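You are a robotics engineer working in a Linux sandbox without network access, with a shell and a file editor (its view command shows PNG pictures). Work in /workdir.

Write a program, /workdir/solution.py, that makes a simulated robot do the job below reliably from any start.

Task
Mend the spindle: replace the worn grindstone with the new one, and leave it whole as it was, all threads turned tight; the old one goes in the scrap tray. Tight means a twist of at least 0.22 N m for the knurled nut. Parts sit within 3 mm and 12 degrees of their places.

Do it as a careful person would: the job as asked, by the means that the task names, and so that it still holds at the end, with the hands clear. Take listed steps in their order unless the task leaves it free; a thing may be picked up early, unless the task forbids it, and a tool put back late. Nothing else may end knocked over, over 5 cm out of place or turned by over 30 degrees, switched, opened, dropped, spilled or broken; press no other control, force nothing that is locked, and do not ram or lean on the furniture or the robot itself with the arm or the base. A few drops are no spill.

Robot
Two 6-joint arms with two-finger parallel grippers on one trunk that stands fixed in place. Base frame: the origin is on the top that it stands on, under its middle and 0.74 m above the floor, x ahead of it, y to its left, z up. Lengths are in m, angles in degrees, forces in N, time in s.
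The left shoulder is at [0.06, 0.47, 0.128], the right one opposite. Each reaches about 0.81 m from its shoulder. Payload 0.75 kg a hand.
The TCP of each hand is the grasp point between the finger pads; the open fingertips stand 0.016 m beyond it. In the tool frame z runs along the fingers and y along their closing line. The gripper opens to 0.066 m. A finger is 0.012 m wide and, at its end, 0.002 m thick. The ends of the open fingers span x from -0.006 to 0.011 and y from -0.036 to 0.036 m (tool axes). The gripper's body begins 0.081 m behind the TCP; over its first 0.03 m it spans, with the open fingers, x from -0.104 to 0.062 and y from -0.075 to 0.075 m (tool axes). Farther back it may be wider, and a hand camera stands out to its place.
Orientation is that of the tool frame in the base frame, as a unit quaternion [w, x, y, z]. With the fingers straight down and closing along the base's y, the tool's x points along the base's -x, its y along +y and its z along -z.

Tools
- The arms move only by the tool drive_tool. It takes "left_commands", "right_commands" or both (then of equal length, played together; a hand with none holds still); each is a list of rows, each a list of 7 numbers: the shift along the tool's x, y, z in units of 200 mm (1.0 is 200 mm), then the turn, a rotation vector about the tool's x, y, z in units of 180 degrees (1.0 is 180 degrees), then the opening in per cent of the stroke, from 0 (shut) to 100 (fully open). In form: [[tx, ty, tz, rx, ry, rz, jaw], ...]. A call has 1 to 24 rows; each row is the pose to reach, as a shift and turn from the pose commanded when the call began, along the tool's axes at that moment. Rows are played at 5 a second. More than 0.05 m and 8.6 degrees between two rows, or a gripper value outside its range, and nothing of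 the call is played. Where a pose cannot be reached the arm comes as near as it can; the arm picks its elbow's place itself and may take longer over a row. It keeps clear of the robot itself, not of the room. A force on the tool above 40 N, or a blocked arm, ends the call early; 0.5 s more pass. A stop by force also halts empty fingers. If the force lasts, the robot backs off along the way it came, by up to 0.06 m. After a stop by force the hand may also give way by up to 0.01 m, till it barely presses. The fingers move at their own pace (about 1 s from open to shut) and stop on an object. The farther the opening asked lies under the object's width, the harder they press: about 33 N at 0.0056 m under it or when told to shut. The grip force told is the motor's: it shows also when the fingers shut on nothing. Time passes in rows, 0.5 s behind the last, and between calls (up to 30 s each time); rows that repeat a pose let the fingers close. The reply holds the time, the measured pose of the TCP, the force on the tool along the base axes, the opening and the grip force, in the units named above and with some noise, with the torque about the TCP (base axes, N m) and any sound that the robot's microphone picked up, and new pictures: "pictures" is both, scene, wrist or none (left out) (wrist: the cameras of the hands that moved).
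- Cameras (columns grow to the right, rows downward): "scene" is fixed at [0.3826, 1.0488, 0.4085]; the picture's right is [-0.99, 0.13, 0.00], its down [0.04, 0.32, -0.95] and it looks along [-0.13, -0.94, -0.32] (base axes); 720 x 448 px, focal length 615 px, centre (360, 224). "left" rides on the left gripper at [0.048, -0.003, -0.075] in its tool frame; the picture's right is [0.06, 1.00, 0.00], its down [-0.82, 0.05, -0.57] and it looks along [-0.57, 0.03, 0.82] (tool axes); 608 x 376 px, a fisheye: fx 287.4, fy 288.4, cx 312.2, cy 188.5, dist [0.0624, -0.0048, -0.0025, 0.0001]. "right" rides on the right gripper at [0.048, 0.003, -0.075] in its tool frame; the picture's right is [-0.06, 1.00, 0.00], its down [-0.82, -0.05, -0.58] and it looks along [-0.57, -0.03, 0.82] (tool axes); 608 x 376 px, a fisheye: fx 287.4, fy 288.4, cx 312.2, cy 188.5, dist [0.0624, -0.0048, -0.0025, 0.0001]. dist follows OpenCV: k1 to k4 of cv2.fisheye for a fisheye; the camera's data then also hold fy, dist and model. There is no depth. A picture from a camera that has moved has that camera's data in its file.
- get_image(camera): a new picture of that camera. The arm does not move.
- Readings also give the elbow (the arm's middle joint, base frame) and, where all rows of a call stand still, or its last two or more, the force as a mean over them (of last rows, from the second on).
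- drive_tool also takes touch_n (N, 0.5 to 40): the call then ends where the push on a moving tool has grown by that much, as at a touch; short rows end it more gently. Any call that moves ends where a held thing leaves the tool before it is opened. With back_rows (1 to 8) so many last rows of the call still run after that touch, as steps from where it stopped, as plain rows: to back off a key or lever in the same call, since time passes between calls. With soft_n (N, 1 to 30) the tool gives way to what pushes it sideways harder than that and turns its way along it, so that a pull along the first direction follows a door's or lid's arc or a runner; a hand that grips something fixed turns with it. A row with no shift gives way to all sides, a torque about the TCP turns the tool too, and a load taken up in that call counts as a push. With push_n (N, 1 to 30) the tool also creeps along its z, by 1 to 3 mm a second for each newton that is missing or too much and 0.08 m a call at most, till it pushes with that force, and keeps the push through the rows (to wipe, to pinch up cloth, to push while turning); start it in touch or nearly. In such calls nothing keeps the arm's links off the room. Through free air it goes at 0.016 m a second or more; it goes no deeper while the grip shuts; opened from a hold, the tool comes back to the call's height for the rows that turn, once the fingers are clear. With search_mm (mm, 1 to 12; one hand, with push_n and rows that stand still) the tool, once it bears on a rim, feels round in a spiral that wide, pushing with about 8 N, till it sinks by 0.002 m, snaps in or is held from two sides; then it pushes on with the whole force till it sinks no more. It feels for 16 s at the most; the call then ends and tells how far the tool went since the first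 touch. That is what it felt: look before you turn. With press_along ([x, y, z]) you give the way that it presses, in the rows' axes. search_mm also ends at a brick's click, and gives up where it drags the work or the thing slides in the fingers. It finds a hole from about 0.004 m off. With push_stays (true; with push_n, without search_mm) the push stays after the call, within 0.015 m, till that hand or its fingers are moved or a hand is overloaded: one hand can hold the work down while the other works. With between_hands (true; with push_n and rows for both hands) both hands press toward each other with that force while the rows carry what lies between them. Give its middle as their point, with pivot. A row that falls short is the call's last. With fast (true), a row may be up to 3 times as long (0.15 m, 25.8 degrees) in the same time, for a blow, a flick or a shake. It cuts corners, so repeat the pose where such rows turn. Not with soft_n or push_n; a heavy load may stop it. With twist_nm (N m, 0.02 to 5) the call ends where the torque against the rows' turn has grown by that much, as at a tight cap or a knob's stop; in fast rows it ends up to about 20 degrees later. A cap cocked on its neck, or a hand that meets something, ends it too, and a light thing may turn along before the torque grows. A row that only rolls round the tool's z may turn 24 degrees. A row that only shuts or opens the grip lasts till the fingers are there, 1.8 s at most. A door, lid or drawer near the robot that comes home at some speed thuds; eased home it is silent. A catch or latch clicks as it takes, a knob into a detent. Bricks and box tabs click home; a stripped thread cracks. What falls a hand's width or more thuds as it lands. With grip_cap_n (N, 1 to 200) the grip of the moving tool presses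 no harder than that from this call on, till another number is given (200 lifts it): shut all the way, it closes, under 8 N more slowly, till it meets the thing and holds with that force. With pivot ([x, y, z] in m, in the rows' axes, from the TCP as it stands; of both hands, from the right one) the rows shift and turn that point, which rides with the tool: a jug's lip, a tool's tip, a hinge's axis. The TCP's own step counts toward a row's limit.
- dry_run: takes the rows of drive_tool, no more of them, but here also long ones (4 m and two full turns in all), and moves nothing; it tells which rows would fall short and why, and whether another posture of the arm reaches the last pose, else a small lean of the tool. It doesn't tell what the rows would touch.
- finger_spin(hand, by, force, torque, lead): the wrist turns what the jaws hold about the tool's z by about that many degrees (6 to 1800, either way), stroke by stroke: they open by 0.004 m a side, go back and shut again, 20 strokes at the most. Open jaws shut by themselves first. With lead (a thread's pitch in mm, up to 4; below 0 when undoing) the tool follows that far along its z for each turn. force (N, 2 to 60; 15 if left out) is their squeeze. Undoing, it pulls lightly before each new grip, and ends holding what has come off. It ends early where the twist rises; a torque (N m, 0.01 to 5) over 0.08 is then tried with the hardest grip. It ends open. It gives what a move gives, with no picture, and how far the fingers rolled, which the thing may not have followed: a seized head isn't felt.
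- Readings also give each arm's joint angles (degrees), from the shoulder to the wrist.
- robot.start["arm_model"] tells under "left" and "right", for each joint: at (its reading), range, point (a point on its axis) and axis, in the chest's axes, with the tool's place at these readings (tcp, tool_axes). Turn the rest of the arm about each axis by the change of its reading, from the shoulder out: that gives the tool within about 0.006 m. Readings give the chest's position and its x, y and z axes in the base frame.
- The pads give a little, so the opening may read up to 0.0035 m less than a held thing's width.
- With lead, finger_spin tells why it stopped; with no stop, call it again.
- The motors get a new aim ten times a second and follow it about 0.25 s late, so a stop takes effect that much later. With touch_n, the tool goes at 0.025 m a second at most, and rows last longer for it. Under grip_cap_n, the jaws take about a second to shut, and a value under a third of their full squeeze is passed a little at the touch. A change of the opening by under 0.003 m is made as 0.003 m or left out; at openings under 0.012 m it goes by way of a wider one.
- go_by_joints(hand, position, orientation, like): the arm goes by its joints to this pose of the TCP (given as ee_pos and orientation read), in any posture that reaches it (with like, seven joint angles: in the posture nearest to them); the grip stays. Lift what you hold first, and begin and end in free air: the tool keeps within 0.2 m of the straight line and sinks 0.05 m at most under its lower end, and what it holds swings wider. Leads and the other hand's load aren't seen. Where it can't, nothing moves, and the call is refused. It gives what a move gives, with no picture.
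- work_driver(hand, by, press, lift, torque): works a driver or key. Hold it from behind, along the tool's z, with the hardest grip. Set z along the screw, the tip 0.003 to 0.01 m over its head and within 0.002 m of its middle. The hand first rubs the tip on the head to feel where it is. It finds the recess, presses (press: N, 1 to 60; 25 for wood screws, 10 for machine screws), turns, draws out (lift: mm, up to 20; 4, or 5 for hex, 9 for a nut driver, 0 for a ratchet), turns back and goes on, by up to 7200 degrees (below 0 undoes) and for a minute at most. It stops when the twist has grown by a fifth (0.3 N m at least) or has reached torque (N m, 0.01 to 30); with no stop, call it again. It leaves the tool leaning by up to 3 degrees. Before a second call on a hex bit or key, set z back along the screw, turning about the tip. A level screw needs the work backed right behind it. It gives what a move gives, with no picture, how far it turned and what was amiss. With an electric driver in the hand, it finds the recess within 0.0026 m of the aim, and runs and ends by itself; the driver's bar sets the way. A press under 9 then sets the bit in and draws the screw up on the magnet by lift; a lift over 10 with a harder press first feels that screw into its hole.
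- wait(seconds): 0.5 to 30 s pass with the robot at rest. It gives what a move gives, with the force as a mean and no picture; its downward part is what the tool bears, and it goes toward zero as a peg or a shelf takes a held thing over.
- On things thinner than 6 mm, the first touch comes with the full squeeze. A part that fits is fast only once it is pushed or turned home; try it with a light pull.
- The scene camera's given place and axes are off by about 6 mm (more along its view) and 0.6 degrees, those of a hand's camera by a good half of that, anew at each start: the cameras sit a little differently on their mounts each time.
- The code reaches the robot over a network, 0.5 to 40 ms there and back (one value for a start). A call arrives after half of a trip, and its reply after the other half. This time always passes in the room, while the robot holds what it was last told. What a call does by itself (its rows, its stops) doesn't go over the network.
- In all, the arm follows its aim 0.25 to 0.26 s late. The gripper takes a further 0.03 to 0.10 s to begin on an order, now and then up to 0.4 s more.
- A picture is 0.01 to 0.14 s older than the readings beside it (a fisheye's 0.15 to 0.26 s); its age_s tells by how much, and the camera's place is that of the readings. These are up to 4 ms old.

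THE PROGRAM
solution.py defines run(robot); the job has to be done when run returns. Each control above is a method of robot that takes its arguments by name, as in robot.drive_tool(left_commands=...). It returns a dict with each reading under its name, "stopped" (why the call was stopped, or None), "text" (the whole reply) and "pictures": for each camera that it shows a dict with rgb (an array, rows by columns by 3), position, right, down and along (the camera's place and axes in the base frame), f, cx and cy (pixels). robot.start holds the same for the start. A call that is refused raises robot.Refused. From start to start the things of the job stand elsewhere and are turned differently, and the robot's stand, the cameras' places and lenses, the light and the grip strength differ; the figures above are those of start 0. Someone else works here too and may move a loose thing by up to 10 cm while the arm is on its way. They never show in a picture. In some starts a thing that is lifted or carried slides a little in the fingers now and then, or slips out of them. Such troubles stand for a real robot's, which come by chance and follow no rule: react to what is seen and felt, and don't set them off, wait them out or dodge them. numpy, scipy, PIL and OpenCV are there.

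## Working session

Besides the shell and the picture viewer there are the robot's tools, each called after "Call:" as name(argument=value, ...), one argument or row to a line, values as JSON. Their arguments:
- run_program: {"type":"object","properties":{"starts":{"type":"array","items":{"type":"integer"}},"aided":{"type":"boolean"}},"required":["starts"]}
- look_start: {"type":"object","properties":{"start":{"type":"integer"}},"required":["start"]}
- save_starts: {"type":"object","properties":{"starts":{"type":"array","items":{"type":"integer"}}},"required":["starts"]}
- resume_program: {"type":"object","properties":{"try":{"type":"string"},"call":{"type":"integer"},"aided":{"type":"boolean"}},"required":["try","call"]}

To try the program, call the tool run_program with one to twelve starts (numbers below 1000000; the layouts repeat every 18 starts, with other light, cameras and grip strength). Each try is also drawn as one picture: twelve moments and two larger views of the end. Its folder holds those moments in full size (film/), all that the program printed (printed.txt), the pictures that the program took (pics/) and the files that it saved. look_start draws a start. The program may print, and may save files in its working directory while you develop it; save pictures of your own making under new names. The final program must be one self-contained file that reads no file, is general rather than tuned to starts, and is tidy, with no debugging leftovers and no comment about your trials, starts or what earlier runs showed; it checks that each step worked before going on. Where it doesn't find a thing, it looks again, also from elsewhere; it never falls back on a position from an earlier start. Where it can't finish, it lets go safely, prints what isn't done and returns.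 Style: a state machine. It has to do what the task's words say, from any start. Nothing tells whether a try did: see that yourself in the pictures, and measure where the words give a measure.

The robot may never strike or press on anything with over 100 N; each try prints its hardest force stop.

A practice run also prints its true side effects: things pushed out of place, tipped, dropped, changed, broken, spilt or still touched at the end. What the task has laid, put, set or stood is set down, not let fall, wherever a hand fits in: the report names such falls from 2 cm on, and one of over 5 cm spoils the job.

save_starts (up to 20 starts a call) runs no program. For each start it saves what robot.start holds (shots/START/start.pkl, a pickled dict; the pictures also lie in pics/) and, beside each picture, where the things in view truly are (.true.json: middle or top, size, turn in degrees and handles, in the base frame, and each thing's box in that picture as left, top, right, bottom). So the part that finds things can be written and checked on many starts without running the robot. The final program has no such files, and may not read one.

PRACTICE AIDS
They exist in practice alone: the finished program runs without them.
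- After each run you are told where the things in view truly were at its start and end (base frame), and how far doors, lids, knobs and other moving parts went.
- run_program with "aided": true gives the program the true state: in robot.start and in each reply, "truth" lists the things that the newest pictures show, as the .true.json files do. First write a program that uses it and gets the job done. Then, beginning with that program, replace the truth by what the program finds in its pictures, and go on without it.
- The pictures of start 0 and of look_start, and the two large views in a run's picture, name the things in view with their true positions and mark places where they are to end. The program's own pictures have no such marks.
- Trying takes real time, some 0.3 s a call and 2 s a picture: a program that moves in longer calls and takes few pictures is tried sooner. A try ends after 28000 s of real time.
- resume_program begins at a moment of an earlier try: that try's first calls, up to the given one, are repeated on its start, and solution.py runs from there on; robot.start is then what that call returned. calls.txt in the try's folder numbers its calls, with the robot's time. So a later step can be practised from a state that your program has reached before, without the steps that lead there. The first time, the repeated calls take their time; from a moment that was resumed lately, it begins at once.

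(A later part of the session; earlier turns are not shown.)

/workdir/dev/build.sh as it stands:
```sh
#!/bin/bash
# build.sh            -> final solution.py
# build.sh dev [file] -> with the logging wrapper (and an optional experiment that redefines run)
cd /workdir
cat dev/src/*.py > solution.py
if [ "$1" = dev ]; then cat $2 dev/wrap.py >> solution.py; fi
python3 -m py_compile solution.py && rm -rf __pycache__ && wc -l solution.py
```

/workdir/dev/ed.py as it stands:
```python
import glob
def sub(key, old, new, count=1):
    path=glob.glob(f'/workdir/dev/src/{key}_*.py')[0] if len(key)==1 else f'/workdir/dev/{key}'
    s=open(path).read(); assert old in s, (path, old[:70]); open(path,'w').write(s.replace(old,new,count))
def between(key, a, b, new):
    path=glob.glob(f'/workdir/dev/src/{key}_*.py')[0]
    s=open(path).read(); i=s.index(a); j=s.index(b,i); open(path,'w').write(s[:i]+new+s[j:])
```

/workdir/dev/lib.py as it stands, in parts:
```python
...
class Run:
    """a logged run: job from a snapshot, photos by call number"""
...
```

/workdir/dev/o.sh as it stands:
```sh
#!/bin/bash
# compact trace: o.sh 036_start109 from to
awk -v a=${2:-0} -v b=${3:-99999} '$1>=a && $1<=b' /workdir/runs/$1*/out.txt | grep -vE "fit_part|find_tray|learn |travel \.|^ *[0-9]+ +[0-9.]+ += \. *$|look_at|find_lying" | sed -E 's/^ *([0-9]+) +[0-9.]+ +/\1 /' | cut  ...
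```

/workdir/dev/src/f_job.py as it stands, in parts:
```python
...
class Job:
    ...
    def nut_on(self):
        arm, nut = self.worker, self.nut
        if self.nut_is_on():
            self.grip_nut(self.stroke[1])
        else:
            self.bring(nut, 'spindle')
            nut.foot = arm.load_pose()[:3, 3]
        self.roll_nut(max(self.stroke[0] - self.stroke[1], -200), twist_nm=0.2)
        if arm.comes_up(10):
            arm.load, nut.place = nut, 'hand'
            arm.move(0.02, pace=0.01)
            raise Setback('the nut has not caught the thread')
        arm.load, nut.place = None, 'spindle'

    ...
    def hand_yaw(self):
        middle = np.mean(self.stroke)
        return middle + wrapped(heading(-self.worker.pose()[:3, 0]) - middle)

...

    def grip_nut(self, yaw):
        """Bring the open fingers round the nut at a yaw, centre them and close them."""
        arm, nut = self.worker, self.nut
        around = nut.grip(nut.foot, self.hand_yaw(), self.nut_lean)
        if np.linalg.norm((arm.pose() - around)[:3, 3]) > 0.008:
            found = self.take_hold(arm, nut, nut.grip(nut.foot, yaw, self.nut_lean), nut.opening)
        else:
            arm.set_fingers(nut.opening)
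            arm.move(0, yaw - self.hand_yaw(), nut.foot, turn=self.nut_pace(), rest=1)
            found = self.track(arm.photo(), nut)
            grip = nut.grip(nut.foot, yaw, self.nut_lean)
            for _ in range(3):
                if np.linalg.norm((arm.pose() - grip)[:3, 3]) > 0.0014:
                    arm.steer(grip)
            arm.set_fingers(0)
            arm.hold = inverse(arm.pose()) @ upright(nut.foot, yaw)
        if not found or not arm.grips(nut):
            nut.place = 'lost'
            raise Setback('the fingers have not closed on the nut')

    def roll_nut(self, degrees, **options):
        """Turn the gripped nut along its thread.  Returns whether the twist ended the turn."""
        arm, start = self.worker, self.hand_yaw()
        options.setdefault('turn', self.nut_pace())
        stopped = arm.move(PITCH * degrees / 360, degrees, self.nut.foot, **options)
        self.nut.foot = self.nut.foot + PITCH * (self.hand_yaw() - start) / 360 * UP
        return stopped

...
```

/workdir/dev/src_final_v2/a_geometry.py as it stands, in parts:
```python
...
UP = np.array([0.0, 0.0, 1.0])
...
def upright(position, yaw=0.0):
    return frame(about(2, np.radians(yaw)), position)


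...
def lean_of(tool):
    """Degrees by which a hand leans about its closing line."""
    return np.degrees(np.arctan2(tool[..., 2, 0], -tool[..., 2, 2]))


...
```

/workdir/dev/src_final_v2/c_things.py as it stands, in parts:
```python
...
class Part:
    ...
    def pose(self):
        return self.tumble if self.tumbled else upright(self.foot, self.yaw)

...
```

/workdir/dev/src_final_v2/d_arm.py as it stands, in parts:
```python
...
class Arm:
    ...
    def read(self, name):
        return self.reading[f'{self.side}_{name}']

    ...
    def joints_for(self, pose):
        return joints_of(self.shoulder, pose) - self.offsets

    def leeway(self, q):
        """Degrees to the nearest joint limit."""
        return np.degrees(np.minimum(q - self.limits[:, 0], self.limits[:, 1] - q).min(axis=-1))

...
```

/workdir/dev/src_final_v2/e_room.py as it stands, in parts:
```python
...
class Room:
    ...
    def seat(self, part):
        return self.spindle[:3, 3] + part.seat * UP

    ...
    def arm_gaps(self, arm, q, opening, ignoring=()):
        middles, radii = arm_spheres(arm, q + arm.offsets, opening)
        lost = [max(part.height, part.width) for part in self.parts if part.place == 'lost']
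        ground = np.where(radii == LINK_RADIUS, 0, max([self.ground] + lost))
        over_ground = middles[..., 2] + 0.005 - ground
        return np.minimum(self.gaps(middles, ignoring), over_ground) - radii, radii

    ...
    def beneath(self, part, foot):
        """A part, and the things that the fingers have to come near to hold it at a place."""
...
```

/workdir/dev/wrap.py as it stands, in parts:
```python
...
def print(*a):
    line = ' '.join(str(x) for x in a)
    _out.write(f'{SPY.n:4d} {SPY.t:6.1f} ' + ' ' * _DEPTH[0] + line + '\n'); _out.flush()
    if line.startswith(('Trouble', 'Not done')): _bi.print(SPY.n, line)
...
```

Call:
run_program(
  starts=[1043,258,259,260,261,262,263,264,265,266,267,268],
  aided=true,
)

```text
start 1043: the program ran to its end; ended at 697 s after 575 calls; force stops 0; side effects: none; picture: runs/060_start1043/film.png
truly, at the start (base frame, m): new grindstone middle [0.073, 0.101, 0.013], turned -167.0 degrees; clamp flange middle [0.248, -0.106, 0.093], turned 135.0 degrees; wheel guard middle [0.247, -0.106, 0.08], turned 135.0 degrees; worn grindstone middle [0.248, -0.106, 0.074], turned 135.0 degrees; scrap tray top [0.481, -0.301, 0.004], turned 127.0 degrees; leaflet middle [0.174, -0.282, 0.133], turned 149.0 degrees; scrap tray middle [0.481, -0.301, 0.011], turned 127.0 degrees
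truly, at the end (base frame, m): new grindstone middle [0.248, -0.106, 0.074], turned -96.0 degrees; clamp flange middle [0.248, -0.106, 0.093], turned -159.0 degrees; wheel guard middle [0.247, -0.106, 0.08], turned 133.0 degrees; worn grindstone middle [0.486, -0.301, 0.017], turned -5.0 degrees; scrap tray top [0.482, -0.3, 0.004], turned 127.0 degrees; leaflet middle [0.174, -0.282, 0.133], turned 149.0 degrees; scrap tray middle [0.482, -0.3, 0.011], turned 127.0 degrees
calls 575 t 697.3 real 1878 from 00:23:54 cpu 44

start 258: the program ran to its end; ended at 884 s after 685 calls; force stops 0; side effects: none; picture: runs/060_start258/film.png
truly, at the start (base frame, m): new grindstone middle [0.189, 0.289, 0.013], turned 136.0 degrees; clamp flange middle [0.15, 0.1, 0.093], turned 90.0 degrees; knurled nut middle [0.15, 0.1, 0.107], turned 90.0 degrees; wheel guard middle [0.15, 0.1, 0.08], turned 90.0 degrees; worn grindstone middle [0.15, 0.1, 0.074], turned 90.0 degrees; scrap tray top [0.16, -0.2, 0.004], turned 90.0 degrees; scrap tray middle [0.16, -0.2, 0.011], turned 90.0 degrees
truly, at the end (base frame, m): new grindstone middle [0.15, 0.1, 0.074], turned 90.0 degrees; clamp flange middle [0.15, 0.1, 0.093], turned 88.0 degrees; knurled nut middle [0.15, 0.1, 0.107], turned 134.0 degrees; wheel guard middle [0.15, 0.1, 0.08], turned 89.0 degrees; worn grindstone middle [0.156, -0.203, 0.017], turned -90.0 degrees; scrap tray top [0.16, -0.2, 0.004], turned 90.0 degrees; scrap tray middle [0.16, -0.2, 0.011], turned 90.0 degrees
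342 Trouble while trying to fit the new stone: the left arm did not get there: stopped in row 6 (left hand): the held thing left the tool; the commanded pose is now the measured one
373 Trouble while trying to fit the new stone: the left arm did not get there: stopped in row 7 (left hand): the held thing left the tool; the commanded pose is now the measured one
calls 685 t 884.2 real 2244 from 00:23:52 cpu 63

start 259: the program ran to its end; ended at 600 s after 503 calls; force stops 0; side effects: none; picture: runs/060_start259/film.png
truly, at the start (base frame, m): new grindstone middle [0.112, 0.027, 0.013], turned -164.0 degrees; clamp flange middle [0.247, 0.177, 0.093], turned -135.0 degrees; knurled nut middle [0.247, 0.177, 0.107], turned -135.0 degrees; wheel guard middle [0.248, 0.177, 0.08], turned -135.0 degrees; worn grindstone middle [0.247, 0.177, 0.074], turned -135.0 degrees; scrap tray top [0.453, 0.396, 0.004], turned -135.0 degrees; scrap tray middle [0.453, 0.396, 0.011], turned -135.0 degrees; leaflet middle [0.377, 0.01, 0.133], turned -139.0 degrees
truly, at the end (base frame, m): new grindstone middle [0.247, 0.177, 0.074], turned 116.0 degrees; clamp flange middle [0.248, 0.177, 0.093], turned -135.0 degrees; knurled nut middle [0.247, 0.177, 0.107], turned -51.0 degrees; wheel guard middle [0.248, 0.177, 0.08], turned -136.0 degrees; worn grindstone middle [0.455, 0.399, 0.017], turned -86.0 degrees; scrap tray top [0.453, 0.396, 0.004], turned -135.0 degrees; scrap tray middle [0.453, 0.396, 0.011], turned -135.0 degrees
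calls 503 t 599.6 real 1708 from 00:24:31 cpu 40

start 260: the program ran to its end; ended at 632 s after 547 calls; force stops 0; side effects: none; picture: runs/060_start260/film.png
truly, at the start (base frame, m): new grindstone middle [0.092, 0.074, 0.013], turned -5.0 degrees; clamp flange middle [0.247, 0.177, 0.093], turned -135.0 degrees; wheel guard middle [0.248, 0.177, 0.08], turned -135.0 degrees; worn grindstone middle [0.247, 0.177, 0.074], turned -135.0 degrees; scrap tray top [0.453, 0.396, 0.004], turned -135.0 degrees; scrap tray middle [0.453, 0.396, 0.011], turned -135.0 degrees; leaflet middle [0.312, -0.04, 0.133], turned -135.0 degrees
truly, at the end (base frame, m): new grindstone middle [0.247, 0.176, 0.074], turned -46.0 degrees; wheel guard middle [0.248, 0.177, 0.08], turned -135.0 degrees; worn grindstone middle [0.455, 0.401, 0.017], turned -86.0 degrees; scrap tray top [0.453, 0.396, 0.004], turned -135.0 degrees; scrap tray middle [0.453, 0.396, 0.011], turned -135.0 degrees
calls 547 t 631.7 real 1831 from 00:23:17 cpu 40

start 261: the program ran to its end; ended at 811 s after 606 calls; force stops 0; side effects: none; picture: runs/060_start261/film.png
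truly, at the start (base frame, m): new grindstone middle [0.239, 0.307, 0.013], turned 34.0 degrees; clamp flange middle [0.15, 0.1, 0.093], turned 90.0 degrees; wheel guard middle [0.15, 0.1, 0.08], turned 90.0 degrees; worn grindstone middle [0.15, 0.1, 0.074], turned 90.0 degrees; scrap tray top [0.16, -0.2, 0.004], turned 90.0 degrees; scrap tray middle [0.16, -0.2, 0.011], turned 90.0 degrees
truly, at the end (base frame, m): new grindstone middle [0.15, 0.1, 0.074], turned 74.0 degrees; clamp flange middle [0.15, 0.1, 0.093], turned 98.0 degrees; wheel guard middle [0.15, 0.1, 0.08], turned 91.0 degrees; worn grindstone middle [0.163, -0.196, 0.017], turned 30.0 degrees; scrap tray top [0.16, -0.2, 0.004], turned 90.0 degrees; scrap tray middle [0.16, -0.2, 0.011], turned 90.0 degrees
calls 606 t 810.9 real 2096 from 00:24:34 cpu 43

start 262: the program ran to its end; ended at 606 s after 529 calls; force stops 0; side effects: none; picture: runs/060_start262/film.png
truly, at the start (base frame, m): new grindstone middle [0.133, 0.004, 0.013], turned 78.0 degrees; clamp flange middle [0.247, 0.177, 0.093], turned -135.0 degrees; knurled nut middle [0.247, 0.177, 0.107], turned -135.0 degrees; wheel guard middle [0.248, 0.177, 0.08], turned -135.0 degrees; worn grindstone middle [0.247, 0.177, 0.074], turned -135.0 degrees; scrap tray top [0.453, 0.396, 0.004], turned -135.0 degrees; scrap tray middle [0.453, 0.396, 0.011], turned -135.0 degrees
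truly, at the end (base frame, m): new grindstone middle [0.247, 0.177, 0.074], turned -1.0 degrees; clamp flange middle [0.248, 0.177, 0.093], turned -135.0 degrees; knurled nut middle [0.247, 0.177, 0.107], turned 120.0 degrees; wheel guard middle [0.248, 0.177, 0.08], turned -138.0 degrees; worn grindstone middle [0.452, 0.394, 0.017], turned -85.0 degrees; scrap tray top [0.453, 0.396, 0.004], turned -135.0 degrees; scrap tray middle [0.453, 0.396, 0.011], turned -135.0 degrees
calls 529 t 606.3 real 1794 from 00:23:20 cpu 36

start 263: the program ran to its end; ended at 736 s after 617 calls; force stops 0; side effects: none; picture: runs/060_start263/film.png
truly, at the start (base frame, m): new grindstone middle [0.029, -0.114, 0.013], turned -49.0 degrees; clamp flange middle [0.177, 0.106, 0.093], turned -135.0 degrees; wheel guard middle [0.177, 0.106, 0.08], turned -135.0 degrees; worn grindstone middle [0.177, 0.106, 0.074], turned -135.0 degrees; scrap tray top [0.382, 0.325, 0.004], turned -135.0 degrees; scrap tray middle [0.382, 0.325, 0.011], turned -135.0 degrees
truly, at the end (base frame, m): new grindstone middle [0.177, 0.106, 0.074], turned 171.0 degrees; clamp flange middle [0.177, 0.106, 0.093], turned -159.0 degrees; wheel guard middle [0.177, 0.106, 0.08], turned -140.0 degrees; worn grindstone middle [0.386, 0.333, 0.017], turned -116.0 degrees; scrap tray top [0.382, 0.325, 0.004], turned -135.0 degrees; scrap tray middle [0.382, 0.325, 0.011], turned -135.0 degrees
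523 Trouble while trying to fit the guard: the left arm did not get there: stopped in row 1 (left hand): the held thing left the tool; the commanded pose is now the measured one
calls 617 t 736.3 real 1988 from 00:24:32 cpu 73

start 264: the program ran to its end; ended at 606 s after 529 calls; force stops 0; side effects: none; picture: runs/060_start264/film.png
truly, at the start (base frame, m): new grindstone middle [0.115, 0.068, 0.013], turned -106.0 degrees; clamp flange middle [0.247, 0.177, 0.093], turned -135.0 degrees; knurled nut middle [0.247, 0.177, 0.107], turned -135.0 degrees; wheel guard middle [0.248, 0.177, 0.08], turned -135.0 degrees; worn grindstone middle [0.247, 0.177, 0.074], turned -135.0 degrees; scrap tray top [0.453, 0.396, 0.004], turned -135.0 degrees; scrap tray middle [0.453, 0.396, 0.011], turned -135.0 degrees; leaflet middle [0.46, 0.069, 0.133], turned -116.0 degrees
truly, at the end (base frame, m): new grindstone middle [0.247, 0.177, 0.074], turned -166.0 degrees; clamp flange middle [0.248, 0.177, 0.093], turned 44.0 degrees; knurled nut middle [0.247, 0.177, 0.107], turned 42.0 degrees; wheel guard middle [0.248, 0.177, 0.08], turned -136.0 degrees; worn grindstone middle [0.455, 0.395, 0.017], turned -60.0 degrees; scrap tray top [0.453, 0.396, 0.004], turned -135.0 degrees; scrap tray middle [0.453, 0.396, 0.011], turned -135.0 degrees; leaflet middle [0.46, 0.069, 0.133], turned -116.0 degrees
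calls 529 t 606.0 real 1653 from 00:24:23 cpu 34

start 265: the program ran to its end; ended at 851 s after 728 calls; force stops 0; side effects: none; picture: runs/060_start265/film.png
truly, at the start (base frame, m): new grindstone middle [0.198, 0.14, 0.013], turned 20.0 degrees; clamp flange middle [0.177, -0.035, 0.093], turned 135.0 degrees; knurled nut middle [0.177, -0.035, 0.107], turned 135.0 degrees; wheel guard middle [0.177, -0.036, 0.08], turned 135.0 degrees; worn grindstone middle [0.177, -0.035, 0.074], turned 135.0 degrees; scrap tray top [0.396, -0.24, 0.004], turned 135.0 degrees; scrap tray middle [0.396, -0.24, 0.011], turned 135.0 degrees; leaflet middle [-0.107, -0.167, 0.133], turned 139.0 degrees
truly, at the end (base frame, m): new grindstone middle [0.177, -0.036, 0.074], turned -129.0 degrees; clamp flange middle [0.177, -0.036, 0.093], turned 64.0 degrees; knurled nut middle [0.177, -0.035, 0.107], turned -7.0 degrees; wheel guard middle [0.177, -0.036, 0.08], turned 133.0 degrees; worn grindstone middle [0.396, -0.242, 0.017], turned 178.0 degrees; scrap tray top [0.396, -0.24, 0.004], turned 135.0 degrees; scrap tray middle [0.396, -0.24, 0.011], turned 135.0 degrees
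281 Trouble while trying to put the worn stone in the scrap tray: the right arm did not get there: stopped in row 6 (right hand): the held thing left the tool; the commanded pose is now the measured one
489 Trouble while trying to start the nut on its thread: the right arm is at the end of its reach
499 Trouble while trying to start the nut on its thread: the right arm is at the end of its reach
501 Trouble while trying to start the nut on its thread: the right arm did not get there: stopped in row 4 (right hand): the held thing left the tool; the commanded pose is now the measured one
calls 728 t 851.3 real 2251 from 00:23:19 cpu 60

start 266: the program ran to its end; ended at 630 s after 548 calls; force stops 0; side effects: none; picture: runs/060_start266/film.png
truly, at the start (base frame, m): new grindstone middle [0.108, -0.063, 0.013], turned -173.0 degrees; clamp flange middle [0.247, 0.177, 0.093], turned -135.0 degrees; wheel guard middle [0.248, 0.177, 0.08], turned -135.0 degrees; worn grindstone middle [0.247, 0.177, 0.074], turned -135.0 degrees; scrap tray top [0.453, 0.396, 0.004], turned -135.0 degrees; scrap tray middle [0.453, 0.396, 0.011], turned -135.0 degrees
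truly, at the end (base frame, m): new grindstone middle [0.247, 0.177, 0.074], turned 158.0 degrees; clamp flange middle [0.247, 0.176, 0.093], turned -135.0 degrees; wheel guard middle [0.248, 0.177, 0.08], turned -135.0 degrees; worn grindstone middle [0.456, 0.396, 0.017], turned -85.0 degrees; scrap tray top [0.453, 0.396, 0.004], turned -135.0 degrees; scrap tray middle [0.453, 0.396, 0.011], turned -135.0 degrees
461 Trouble while trying to tighten the nut: the nut took only 0.33 N m
calls 548 t 630.2 real 1713 from 00:23:44 cpu 40

start 267: the program ran to its end; ended at 841 s after 641 calls; force stops 0; side effects: none; picture: runs/060_start267/film.png
truly, at the start (base frame, m): new grindstone middle [0.091, 0.278, 0.013], turned -117.0 degrees; clamp flange middle [0.15, 0.1, 0.093], turned 90.0 degrees; wheel guard middle [0.15, 0.1, 0.08], turned 90.0 degrees; worn grindstone middle [0.15, 0.1, 0.074], turned 90.0 degrees; scrap tray top [0.16, -0.2, 0.004], turned 90.0 degrees; scrap tray middle [0.16, -0.2, 0.011], turned 90.0 degrees
truly, at the end (base frame, m): new grindstone middle [0.15, 0.1, 0.074], turned -117.0 degrees; clamp flange middle [0.15, 0.1, 0.093], turned 93.0 degrees; wheel guard middle [0.15, 0.1, 0.08], turned 93.0 degrees; worn grindstone middle [0.157, -0.194, 0.017], turned 51.0 degrees; scrap tray top [0.16, -0.2, 0.004], turned 90.0 degrees; scrap tray middle [0.16, -0.2, 0.011], turned 90.0 degrees
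248 Trouble while trying to put the worn stone in the scrap tray: the left arm did not get there: stopped in row 7 (left hand): the held thing left the tool; the commanded pose is now the measured one
551 Trouble while trying to tighten the nut: the nut took only 0.30 N m
calls 641 t 841.0 real 2189 from 00:23:50 cpu 42

start 268: the program ran to its end; ended at 700 s after 587 calls; force stops 0; side effects: none; picture: runs/060_start268/film.png
truly, at the start (base frame, m): new grindstone middle [0.069, 0.082, 0.013], turned 17.0 degrees; clamp flange middle [0.247, 0.177, 0.093], turned -135.0 degrees; wheel guard middle [0.248, 0.177, 0.08], turned -135.0 degrees; worn grindstone middle [0.247, 0.177, 0.074], turned -135.0 degrees; scrap tray top [0.453, 0.396, 0.004], turned -135.0 degrees; scrap tray middle [0.453, 0.396, 0.011], turned -135.0 degrees
truly, at the end (base frame, m): new grindstone middle [0.248, 0.177, 0.074], turned -33.0 degrees; clamp flange middle [0.248, 0.177, 0.093], turned -143.0 degrees; wheel guard middle [0.248, 0.177, 0.08], turned -138.0 degrees; worn grindstone middle [0.458, 0.398, 0.017], turned -75.0 degrees; scrap tray top [0.453, 0.396, 0.004], turned -135.0 degrees; scrap tray middle [0.453, 0.396, 0.011], turned -135.0 degrees; leaflet middle [0.453, 0.085, 0.133], turned -128.0 degrees
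54 Trouble while trying to take off the guard: the left arm did not get there: stopped in row 1 (left hand): the held thing left the tool; the commanded pose is now the measured one
165 Trouble while trying to unscrew the nut: the left arm did not get there: stopped in row 7 (left hand): the held thing left the tool; the commanded pose is now the measured one
calls 587 t 699.6 real 2024 from 00:23:20 cpu 79
```

```bash
cd /workdir && dev/o.sh 060_start265 440 560 200; grep choose_stroke runs/060_start265/out.txt | cut -c1-400
```

```text
440 let_go right spindle = None 
441 track . flange = True (172.2,-38.4,91.6) err(-4.8,-2.4,5.6) tilt 0 yaw 64.0
441 nut_on 
441 bring nut spindle
441 take nut spindle
441 choose_grip nut spindle = (right, 0.048, (300.9,3.2,21.3) y50/l5) 
441 take_hold right nut (300.9,3.2,21.3) y50/l5 0.048
444 stray_red . . guard = 0.0001125 (199.9,-217.1,0.4) err(-2.1,-0.1,0.4) tilt 0 yaw 134.0
445 spot . nut (298.7,0.6,1.2) 0.12 = True (299.0,0.6,0.8) err(-4.0,-0.4,0.8) tilt 0 yaw -169.0
448 settle right (301.3,3.2,36.9) y50/l5 = None miss (-0.3,0.1,0.9) 0.3deg
449 spot . nut (299.0,0.6,0.8) 0.03 = False (299.0,0.6,0.8) err(-101.0,-13.4,0.8) tilt 0 yaw 169.0
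449 spot . nut (299.0,0.6,0.8) 0.02 = False (299.0,0.6,0.8) err(-101.0,-13.4,0.8) tilt 0 yaw 169.0
449 track . nut = False (299.0,0.6,0.8) err(-101.0,-13.4,0.8) tilt 0 yaw 169.0
449 = False w 0.0485 hold (2.3,-0.3,25.2)
449 seek nut
453 examine nut (401.6,11.8,-1.4)
457 put nut (395.4,12.2,3.6)@0 = None tilt 2 to 31 mid (395.4,12.2,10.6) true (400.0,14.0,7.0) tilt 0
457 = True 
457 choose_grip nut spindle = (right, 0.048, (395.4,7.8,23.7) y-90/l10) 
457 take_hold right nut (395.4,7.8,23.7) y-90/l10 0.048
459 stray_red . . guard = 1.046e-05 (199.9,-217.1,0.4) err(-2.1,-0.1,0.4) tilt 0 yaw 134.0
460 spot . nut (395.4,12.2,3.6) 0.12 = True (393.3,13.3,-0.3) err(-6.7,-0.7,-0.3) tilt 0 yaw 169.0
466 settle right (393.3,8.9,35.9) y-90/l10 = None miss (0.4,-0.3,1.3) 0.1deg
467 spot . nut (393.3,13.3,-0.3) 0.03 = True (393.7,13.8,0.4) err(-6.3,-0.2,0.4) tilt 0 yaw 169.0
473 lower right (393.7,9.4,20.6) y-90/l10 5 = False miss (-0.5,0.5,-0.4) F [-0.8, -1.4, 2.0]
475 check_hold right nut = . hold (1.0,-1.4,18.5) w 0.0323 tip 0.0 err(-7.2,0.1,1.4) tilt 0 yaw 167.0
475 = True w 0.0323 hold (1.0,-1.4,18.5)
476 = right 
476 fit_on right
479 check_hold right nut = . hold (-0.8,-1.1,18.2) w 0.0323 tip 0.8 err(-3.1,-1.3,2.2) tilt 1 yaw -15.0
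479 slide_on right (171.9,-33.4,120.0) y88/l10
485 settle right (171.9,-33.4,136.5) y88/l10 = None miss (-0.5,0.5,3.0) 0.5deg
489 lower right (171.9,-33.4,118.0) y88/l10 5 = True miss (0.1,-0.2,12.4) F [-1.5, -1.0, 6.6]
489 = True 
489 = True 
489 = right 
489 Trouble while trying to start the nut on its thread: the right arm is at the end of its reach
489 recover 
490 nut_on 
490 bring nut spindle
490 take nut spindle
490 = right 
490 fit_on right
492 check_hold right nut = . hold (-1.3,-1.4,19.0) w 0.0322 tip 1.3 err(-3.6,-0.7,2.0) tilt 0 yaw -16.0
492 slide_on right (171.6,-33.8,120.9) y88/l10
495 settle right (171.6,-33.8,137.4) y88/l10 = None miss (-0.4,-0.1,0.2) 0.1deg
499 lower right (171.6,-33.8,118.9) y88/l10 5 = True miss (0.4,-0.2,12.8) F [0.8, 4.0, 5.0]
499 = True 
499 = True 
499 = right 
499 Trouble while trying to start the nut on its thread: the right arm is at the end of its reach
499 recover 
500 nut_on 
500 bring nut spindle
500 take nut spindle
500 = right 
500 fit_on right
501 ** stopped: stopped in row 4 (right hand): the held thing left the tool; the commanded pose is now the measured one heard: None
501 Trouble while trying to start the nut on its thread: the right arm did not get there: stopped in row 4 (right hand): the held thing left the tool; the commanded pose is now the measured one
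501 recover 
503 nut_on 
503 seek nut
503 put nut (173.7,-34.8,110.0)@-90 = None tilt 0 to 0 mid (173.7,-34.8,117.0) true (177.0,-35.0,117.0) tilt 0
506 track . nut = True (173.3,-34.9,109.9) err(-3.7,0.1,-0.1) tilt 0 yaw -18.0
506 take_hold right nut (172.7,-31.5,130.0) y100/l5 0.048
508 stray_red . . guard = 1.007e-05 (199.9,-217.1,0.4) err(-2.1,-0.1,0.4) tilt 0 yaw 134.0
509 track . nut = True (173.1,-35.6,111.0) err(-3.9,-0.6,1.0) tilt 0 yaw -18.0
515 settle right (172.5,-32.2,147.2) y100/l5 = None miss (-0.5,0.1,-0.1) 0.1deg
516 track . nut = True (173.2,-35.8,110.3) err(-3.8,-0.8,0.3) tilt 0 yaw -18.0
521 lower right (172.6,-32.3,130.5) y100/l5 5 = False miss (0.7,-0.1,-1.6) F [-0.2, 1.9, 2.5]
523 check_hold right nut = . hold (2.7,-1.3,16.7) w 0.0331 tip 0.0 err(-4.0,-0.9,2.1) tilt 0 yaw -19.0
523 = True w 0.0331 hold (2.7,-1.3,16.7)
528 comes_up right 10 = False F [7.1, 4.9, -9.1, -15.8, 2.8]
528 nut_down 
532 track . nut = True (173.3,-35.7,110.6) err(-3.7,-0.7,1.6) tilt 0 yaw 153.0
538 turn_nut 100 -90 = False foot (173.3,-35.7,109.7) F [0.6, 4.0, 2.2] w 0.0324 err(-3.7,-0.7,0.7) tilt 0 yaw -42.0
542 track . nut = True (173.1,-35.7,110.3) err(-3.9,-0.7,1.3) tilt 0 yaw -42.0
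547 turn_nut 100 -90 = False foot (173.1,-35.7,109.4) F [-0.5, -1.9, 0.3] w 0.0323 err(-3.9,-0.7,1.4) tilt 0 yaw 134.0
551 track . nut = True (173.3,-36.0,109.2) err(-3.7,-1.0,1.2) tilt 0 yaw 134.0
555 turn_nut 100 -90 = False foot (173.3,-36.0,108.3) F [0.5, 0.6, 2.9] w 0.033 err(-3.7,-1.0,1.3) tilt 0 yaw -55.0
559 track . nut = True (172.7,-36.1,108.0) err(-4.3,-1.1,1.0) tilt 0 yaw -55.0
  32   56.5  choose_stroke  = None right gauged ['left', 'right'] stroke (np.int64(-90), np.int64(100)) lean 5  spindle (173.7,-34.8,0.0)@135 err(-3.3,1.2,0.0) tilt 0 yaw 135.0 tray (393.0,-242.7,0.0)@138 leaflet (-103.8,-176.6,0.0)@141 spots 758 offs [-0.16 -0.15 -0.12  1.33  1.61  3.42] offs_r [ 1.35  0.11 -0.05 -3.36  0.88  1.35]
```

```bash
cd /workdir && python3 dev/t_anom.py 060 2>&1 | tail -50 | cut -c1-220
```

```text
spindle err      n  12 med 4.64 p90 6.67 | 7.29@060_1043 6.71@060_258 6.3@060_264 5.85@060_259 4.84@060_268
spots (neg)      n  12 med -613.00 p90 -557.00 | -539@060_264 -556@060_1043 -566@060_260 -573@060_263 -590@060_262
leaflet none     n  12 med 0.00 p90 0.00 | 0@060_268 0@060_267 0@060_266 0@060_265 0@060_264
one arm gauged   n  12 med 0.00 p90 0.00 | 0@060_268 0@060_267 0@060_266 0@060_265 0@060_264
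settle xy        n 167 med 0.50 p90 0.82 | 2.6@060_262:311 1.03@060_266:304 1@060_1043:399 1@060_259:244 1@060_258:229
tip guard        n  49 med 0.90 p90 1.32 | 3.7@060_1043:49 3.5@060_267:587 3@060_1043:526 1.6@060_258:634 1.4@060_264:52
put xy guard     n  13 med 3.35 p90 7.19 | 9.48@060_1043:56 7.36@060_268:63 6.51@060_258:58 6.02@060_259:56 4.96@060_266:54
put z guard      n  13 med 0.40 p90 2.16 | 3.4@060_261:54 2.2@060_267:54 2@060_258:58 1.6@060_1043:56 1.4@060_261:598
tip nut          n  51 med 0.00 p90 1.10 | 1.3@060_265:492 1.3@060_259:160 1.2@060_261:199 1.2@060_1043:390 1.1@060_266:160
put xy nut       n  12 med 4.08 p90 13.50 | 59.9@060_268:167 13.9@060_1043:170 10.3@060_264:180 6.64@060_259:169 6.22@060_266:169
put z nut        n  12 med 3.55 p90 5.30 | 97.8@060_268:167 5.4@060_260:170 4.4@060_262:172 4.4@060_259:169 4.2@060_266:169
tip flange       n  48 med 0.00 p90 1.00 | 1.5@060_265:247 1.3@060_267:383 1.1@060_259:304 1.1@060_1043:191 1@060_263:186
tip worn         n  33 med 0.00 p90 1.18 | 1.3@060_263:217 1.2@060_266:220 1.2@060_259:218 1.2@060_1043:222 1.1@060_264:244
put xy worn      n  16 med 3.47 p90 8.90 | 12@060_1043:233 9.3@060_258:280 8.51@060_264:253 5.61@060_267:314 4.83@060_261:303
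put z worn       n  16 med 3.30 p90 6.05 | 7.7@060_260:235 6.4@060_258:280 5.7@060_259:227 5.5@060_264:253 4.8@060_262:236
tip new          n  40 med 0.65 p90 1.53 | 2.5@060_263:278 1.9@060_268:305 1.9@060_263:332 1.8@060_259:259 1.5@060_263:329
put xy new       n  18 med 3.79 p90 6.64 | 8.07@060_264:300 7.84@060_259:279 6.13@060_266:321 6.02@060_258:381 6.02@060_266:266
put z new        n  18 med 2.40 p90 4.10 | 5.7@060_260:273 4.1@060_263:352 4.1@060_259:279 3.7@060_265:354 3.5@060_260:317
put xy flange    n  23 med 3.68 p90 7.08 | 8.23@060_264:208 7.52@060_264:335 7.13@060_258:249 6.9@060_259:317 6.81@060_258:456
put z flange     n  23 med 4.00 p90 5.18 | 9.2@060_260:201 7.9@060_259:197 5.2@060_267:225 5.1@060_264:208 5@060_268:239
wring (neg)      n  14 med -0.40 p90 -0.34 | -0.301@060_267:550 -0.328@060_266:460 -0.38@060_264:449 -0.381@060_268:510 -0.39@060_263:501
wring            n  14 med 0.40 p90 0.45 | 0.458@060_258:611 0.448@060_261:526 0.44@060_267:565 0.41@060_266:477 0.408@060_1043:495
n feel_for_hole  n  12 med 0.00 p90 0.00 | 0@060_268 0@060_267 0@060_266 0@060_265 0@060_264
n slide_on       n  12 med 4.00 p90 4.00 | 5@060_265 4@060_268 4@060_267 4@060_266 4@060_264
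n take_hold      n  12 med 9.00 p90 11.00 | 12@060_265 11@060_263 11@060_258 10@060_268 10@060_267
n seek           n  12 med 0.00 p90 2.00 | 3@060_265 2@060_268 2@060_263 2@060_258 1@060_267
n examine        n  12 med 0.00 p90 2.00 | 2@060_268 2@060_263 2@060_258 1@060_265 0@060_267
n face_guard     n  12 med 2.00 p90 2.00 | 3@060_263 2@060_268 2@060_267 2@060_266 2@060_265
n recover        n  12 med 1.50 p90 3.00 | 5@060_265 3@060_268 3@060_267 3@060_258 2@060_266
n park           n  12 med 4.00 p90 4.90 | 5@060_268 5@060_263 4@060_267 4@060_266 4@060_265
n turn_nut       n  12 med 16.00 p90 29.00 | 33@060_258 29@060_267 29@060_261 23@060_265 16@060_268
n wring          n  12 med 1.00 p90 1.90 | 2@060_267 2@060_266 1@060_268 1@060_265 1@060_264
n survey         n  12 med 1.00 p90 1.00 | 1@060_268 1@060_267 1@060_266 1@060_265 1@060_264
n gauge          n  12 med 1.00 p90 1.00 | 1@060_268 1@060_267 1@060_266 1@060_265 1@060_264
n press          n  12 med 1.00 p90 1.00 | 1@060_268 1@060_267 1@060_266 1@060_265 1@060_264
```

```bash
cd /workdir && grep -l "end of its reach" runs/*/out.txt runs/*/printed.txt | sort -u; grep -c "not caught" runs/*/out.txt | grep -v ":0"; python3 - <<'E'
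import sys; sys.path.insert(0,'dev')
from ed import *
sub('f',"""        self.roll_nut(max(self.stroke[0] - self.stroke[1], -200), twist_nm=0.2)
""","""        self.roll_nut(self.free_turn(max(self.stroke[0] - self.hand_yaw(), -200)), twist_nm=0.2)
""")
sub('f',"""    def grip_nut(self, yaw):
""","""    def free_turn(self, degrees):
        \"\"\"So much of a turn as the arm can make with the grip that it has on the nut.\"\"\"
        arm, nut, room = self.worker, self.nut, self.room
        turns = upright(nut.foot, np.linspace(0, degrees, 21)[1:]) @ upright(-nut.foot)
        q = arm.joints_for(turns @ arm.pose())
        gaps = room.arm_gaps(arm, q, nut.width, room.beneath(nut, nut.foot))[0].min(axis=1)
        return degrees * np.cumprod((arm.leeway(q) > 0.3) & (gaps > 0)).mean()

    def grip_nut(self, yaw):
""")
E
cat > dev/t_turn.py <<'E'
exec(open('/workdir/dev/lib.py').read())
import re
for d in sorted(glob.glob('/workdir/runs/0[4-6]*_start*')):
    if not glob.glob(d+'/snap_*_nut_down.pkl'): continue
    try: R=Run(os.path.basename(d),'nut_on')
    except Exception as e: print(d,'skip',e); continue
    j=R.job; arm=j.worker
    ns=[n for n,(name,st,kw,r) in R.L.items() if 'roll_nut' in st and 'nut_on' in st]
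    if os.path.basename(d)=='060_start265': ns=[490]
    if not ns: continue
    k=ns[0]-1
    while 't' not in R.L[k][3] or arm.side+'_width' not in R.L[k][3]: k-=1
    arm.reading=R.L[k][3]; j.nut.foot=j.room.seat(j.nut)+0.01*UP; j.nut.place='hand'
    want=max(j.stroke[0]-j.hand_yaw(),-200)
    print(os.path.basename(d),j.stroke[1]-j.stroke[0],'lean',j.nut_lean,round(float(lean_of(arm.pose()))),'want',round(want),'got',round(j.free_turn(want)), '<<<' if j.free_turn(want)>want+1 else '')
E
python3 dev/t_turn.py 2>&1 | awk '{print}' > /tmp/turn.txt; wc -l /tmp/turn.txt; grep -E "<<<|skip|Error" /tmp/turn.txt | head -30; sort -k7 -n -r /tmp/turn.txt | head
```

```text
runs/041_start130/out.txt
runs/041_start130/printed.txt
runs/048_start219/out.txt
runs/048_start219/printed.txt
runs/060_start265/out.txt
runs/060_start265/printed.txt
103 /tmp/turn.txt
/workdir/runs/045_start174 skip 'right'
/workdir/runs/045_start174 skip 'right'
060_start258 130 lean 15 15 want -130 got -130 
052_start1014 130 lean 15 15 want -130 got -130 
046_start186 130 lean 15 15 want -130 got -130 
047_start204 140 lean 15 15 want -137 got -137 
050_start255 140 lean 15 15 want -140 got -140 
049_start237 140 lean 15 15 want -140 got -140 
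047_start201 140 lean 15 15 want -140 got -140 
043_start147 140 lean 15 15 want -140 got -140 
041_start129 140 lean 15 15 want -140 got -140 
```

```bash
cd /workdir && grep 265 /tmp/turn.txt; awk '$4!=$5' /tmp/turn.txt; grep -B3 "end of its reach" runs/041_start130/out.txt runs/048_start219/out.txt | cut -c1-220 | head -40
```

```text
060_start265 190 lean 5 10 want -178 got -178 
041_start132 150 lean 15 16 want -147 got -147 
043_start155 280 lean 0 1 want -200 got -200 
043_start157 200 lean 5 6 want -200 got -200 
043_start160 280 lean 0 1 want -200 got -200 
046_start193 200 lean 5 4 want -200 got -200 
047_start203 280 lean 0 1 want -200 got -200 
048_start223 280 lean 0 1 want -200 got -200 
048_start228 280 lean 0 1 want -200 got -200 
048_start232 280 lean 0 1 want -200 got -200 
049_start236 280 lean 0 -1 want -200 got -200 
050_start253 280 lean 0 1 want -200 got -200 
060_start265 190 lean 5 10 want -178 got -178 
runs/041_start130/out.txt- 556  805.3     lower left (301.7,65.7,42.2) y172/l-40 5 = False miss (-0.4,-0.4,0.4) F [0.8, -1.1, 2.3]
runs/041_start130/out.txt- 558  806.9     check_hold left guard = . hold (-110.6,0.3,70.4) w 0.025 tip 99.9 err(-64.3,3.3,78.4) tilt 100 yaw 77.0
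runs/041_start130/out.txt- 558  806.9    = True w 0.025 hold (-110.6,0.3,70.4)
runs/041_start130/out.txt: 558  806.9 Trouble while trying to fit the guard: the left arm is at the end of its reach
--
runs/048_start219/out.txt- 105  175.1    lower left (193.6,-3.0,156.0) y-12/l12 5 = False miss (-0.4,-0.8,1.0) F [5.0, -11.0, 1.4]
runs/048_start219/out.txt- 107  176.7    check_hold left guard = . hold (36.5,1.6,131.3) w 0.025 tip 27.6 err(-29.4,7.9,22.1) tilt 27 yaw 74.0
runs/048_start219/out.txt- 107  176.7   = True w 0.025 hold (36.5,1.6,131.3)
runs/048_start219/out.txt: 107  176.7 Trouble while trying to take off the guard: the left arm is at the end of its reach
```

```bash
cd /workdir; dev/build.sh dev
```

```text
2280 solution.py
```

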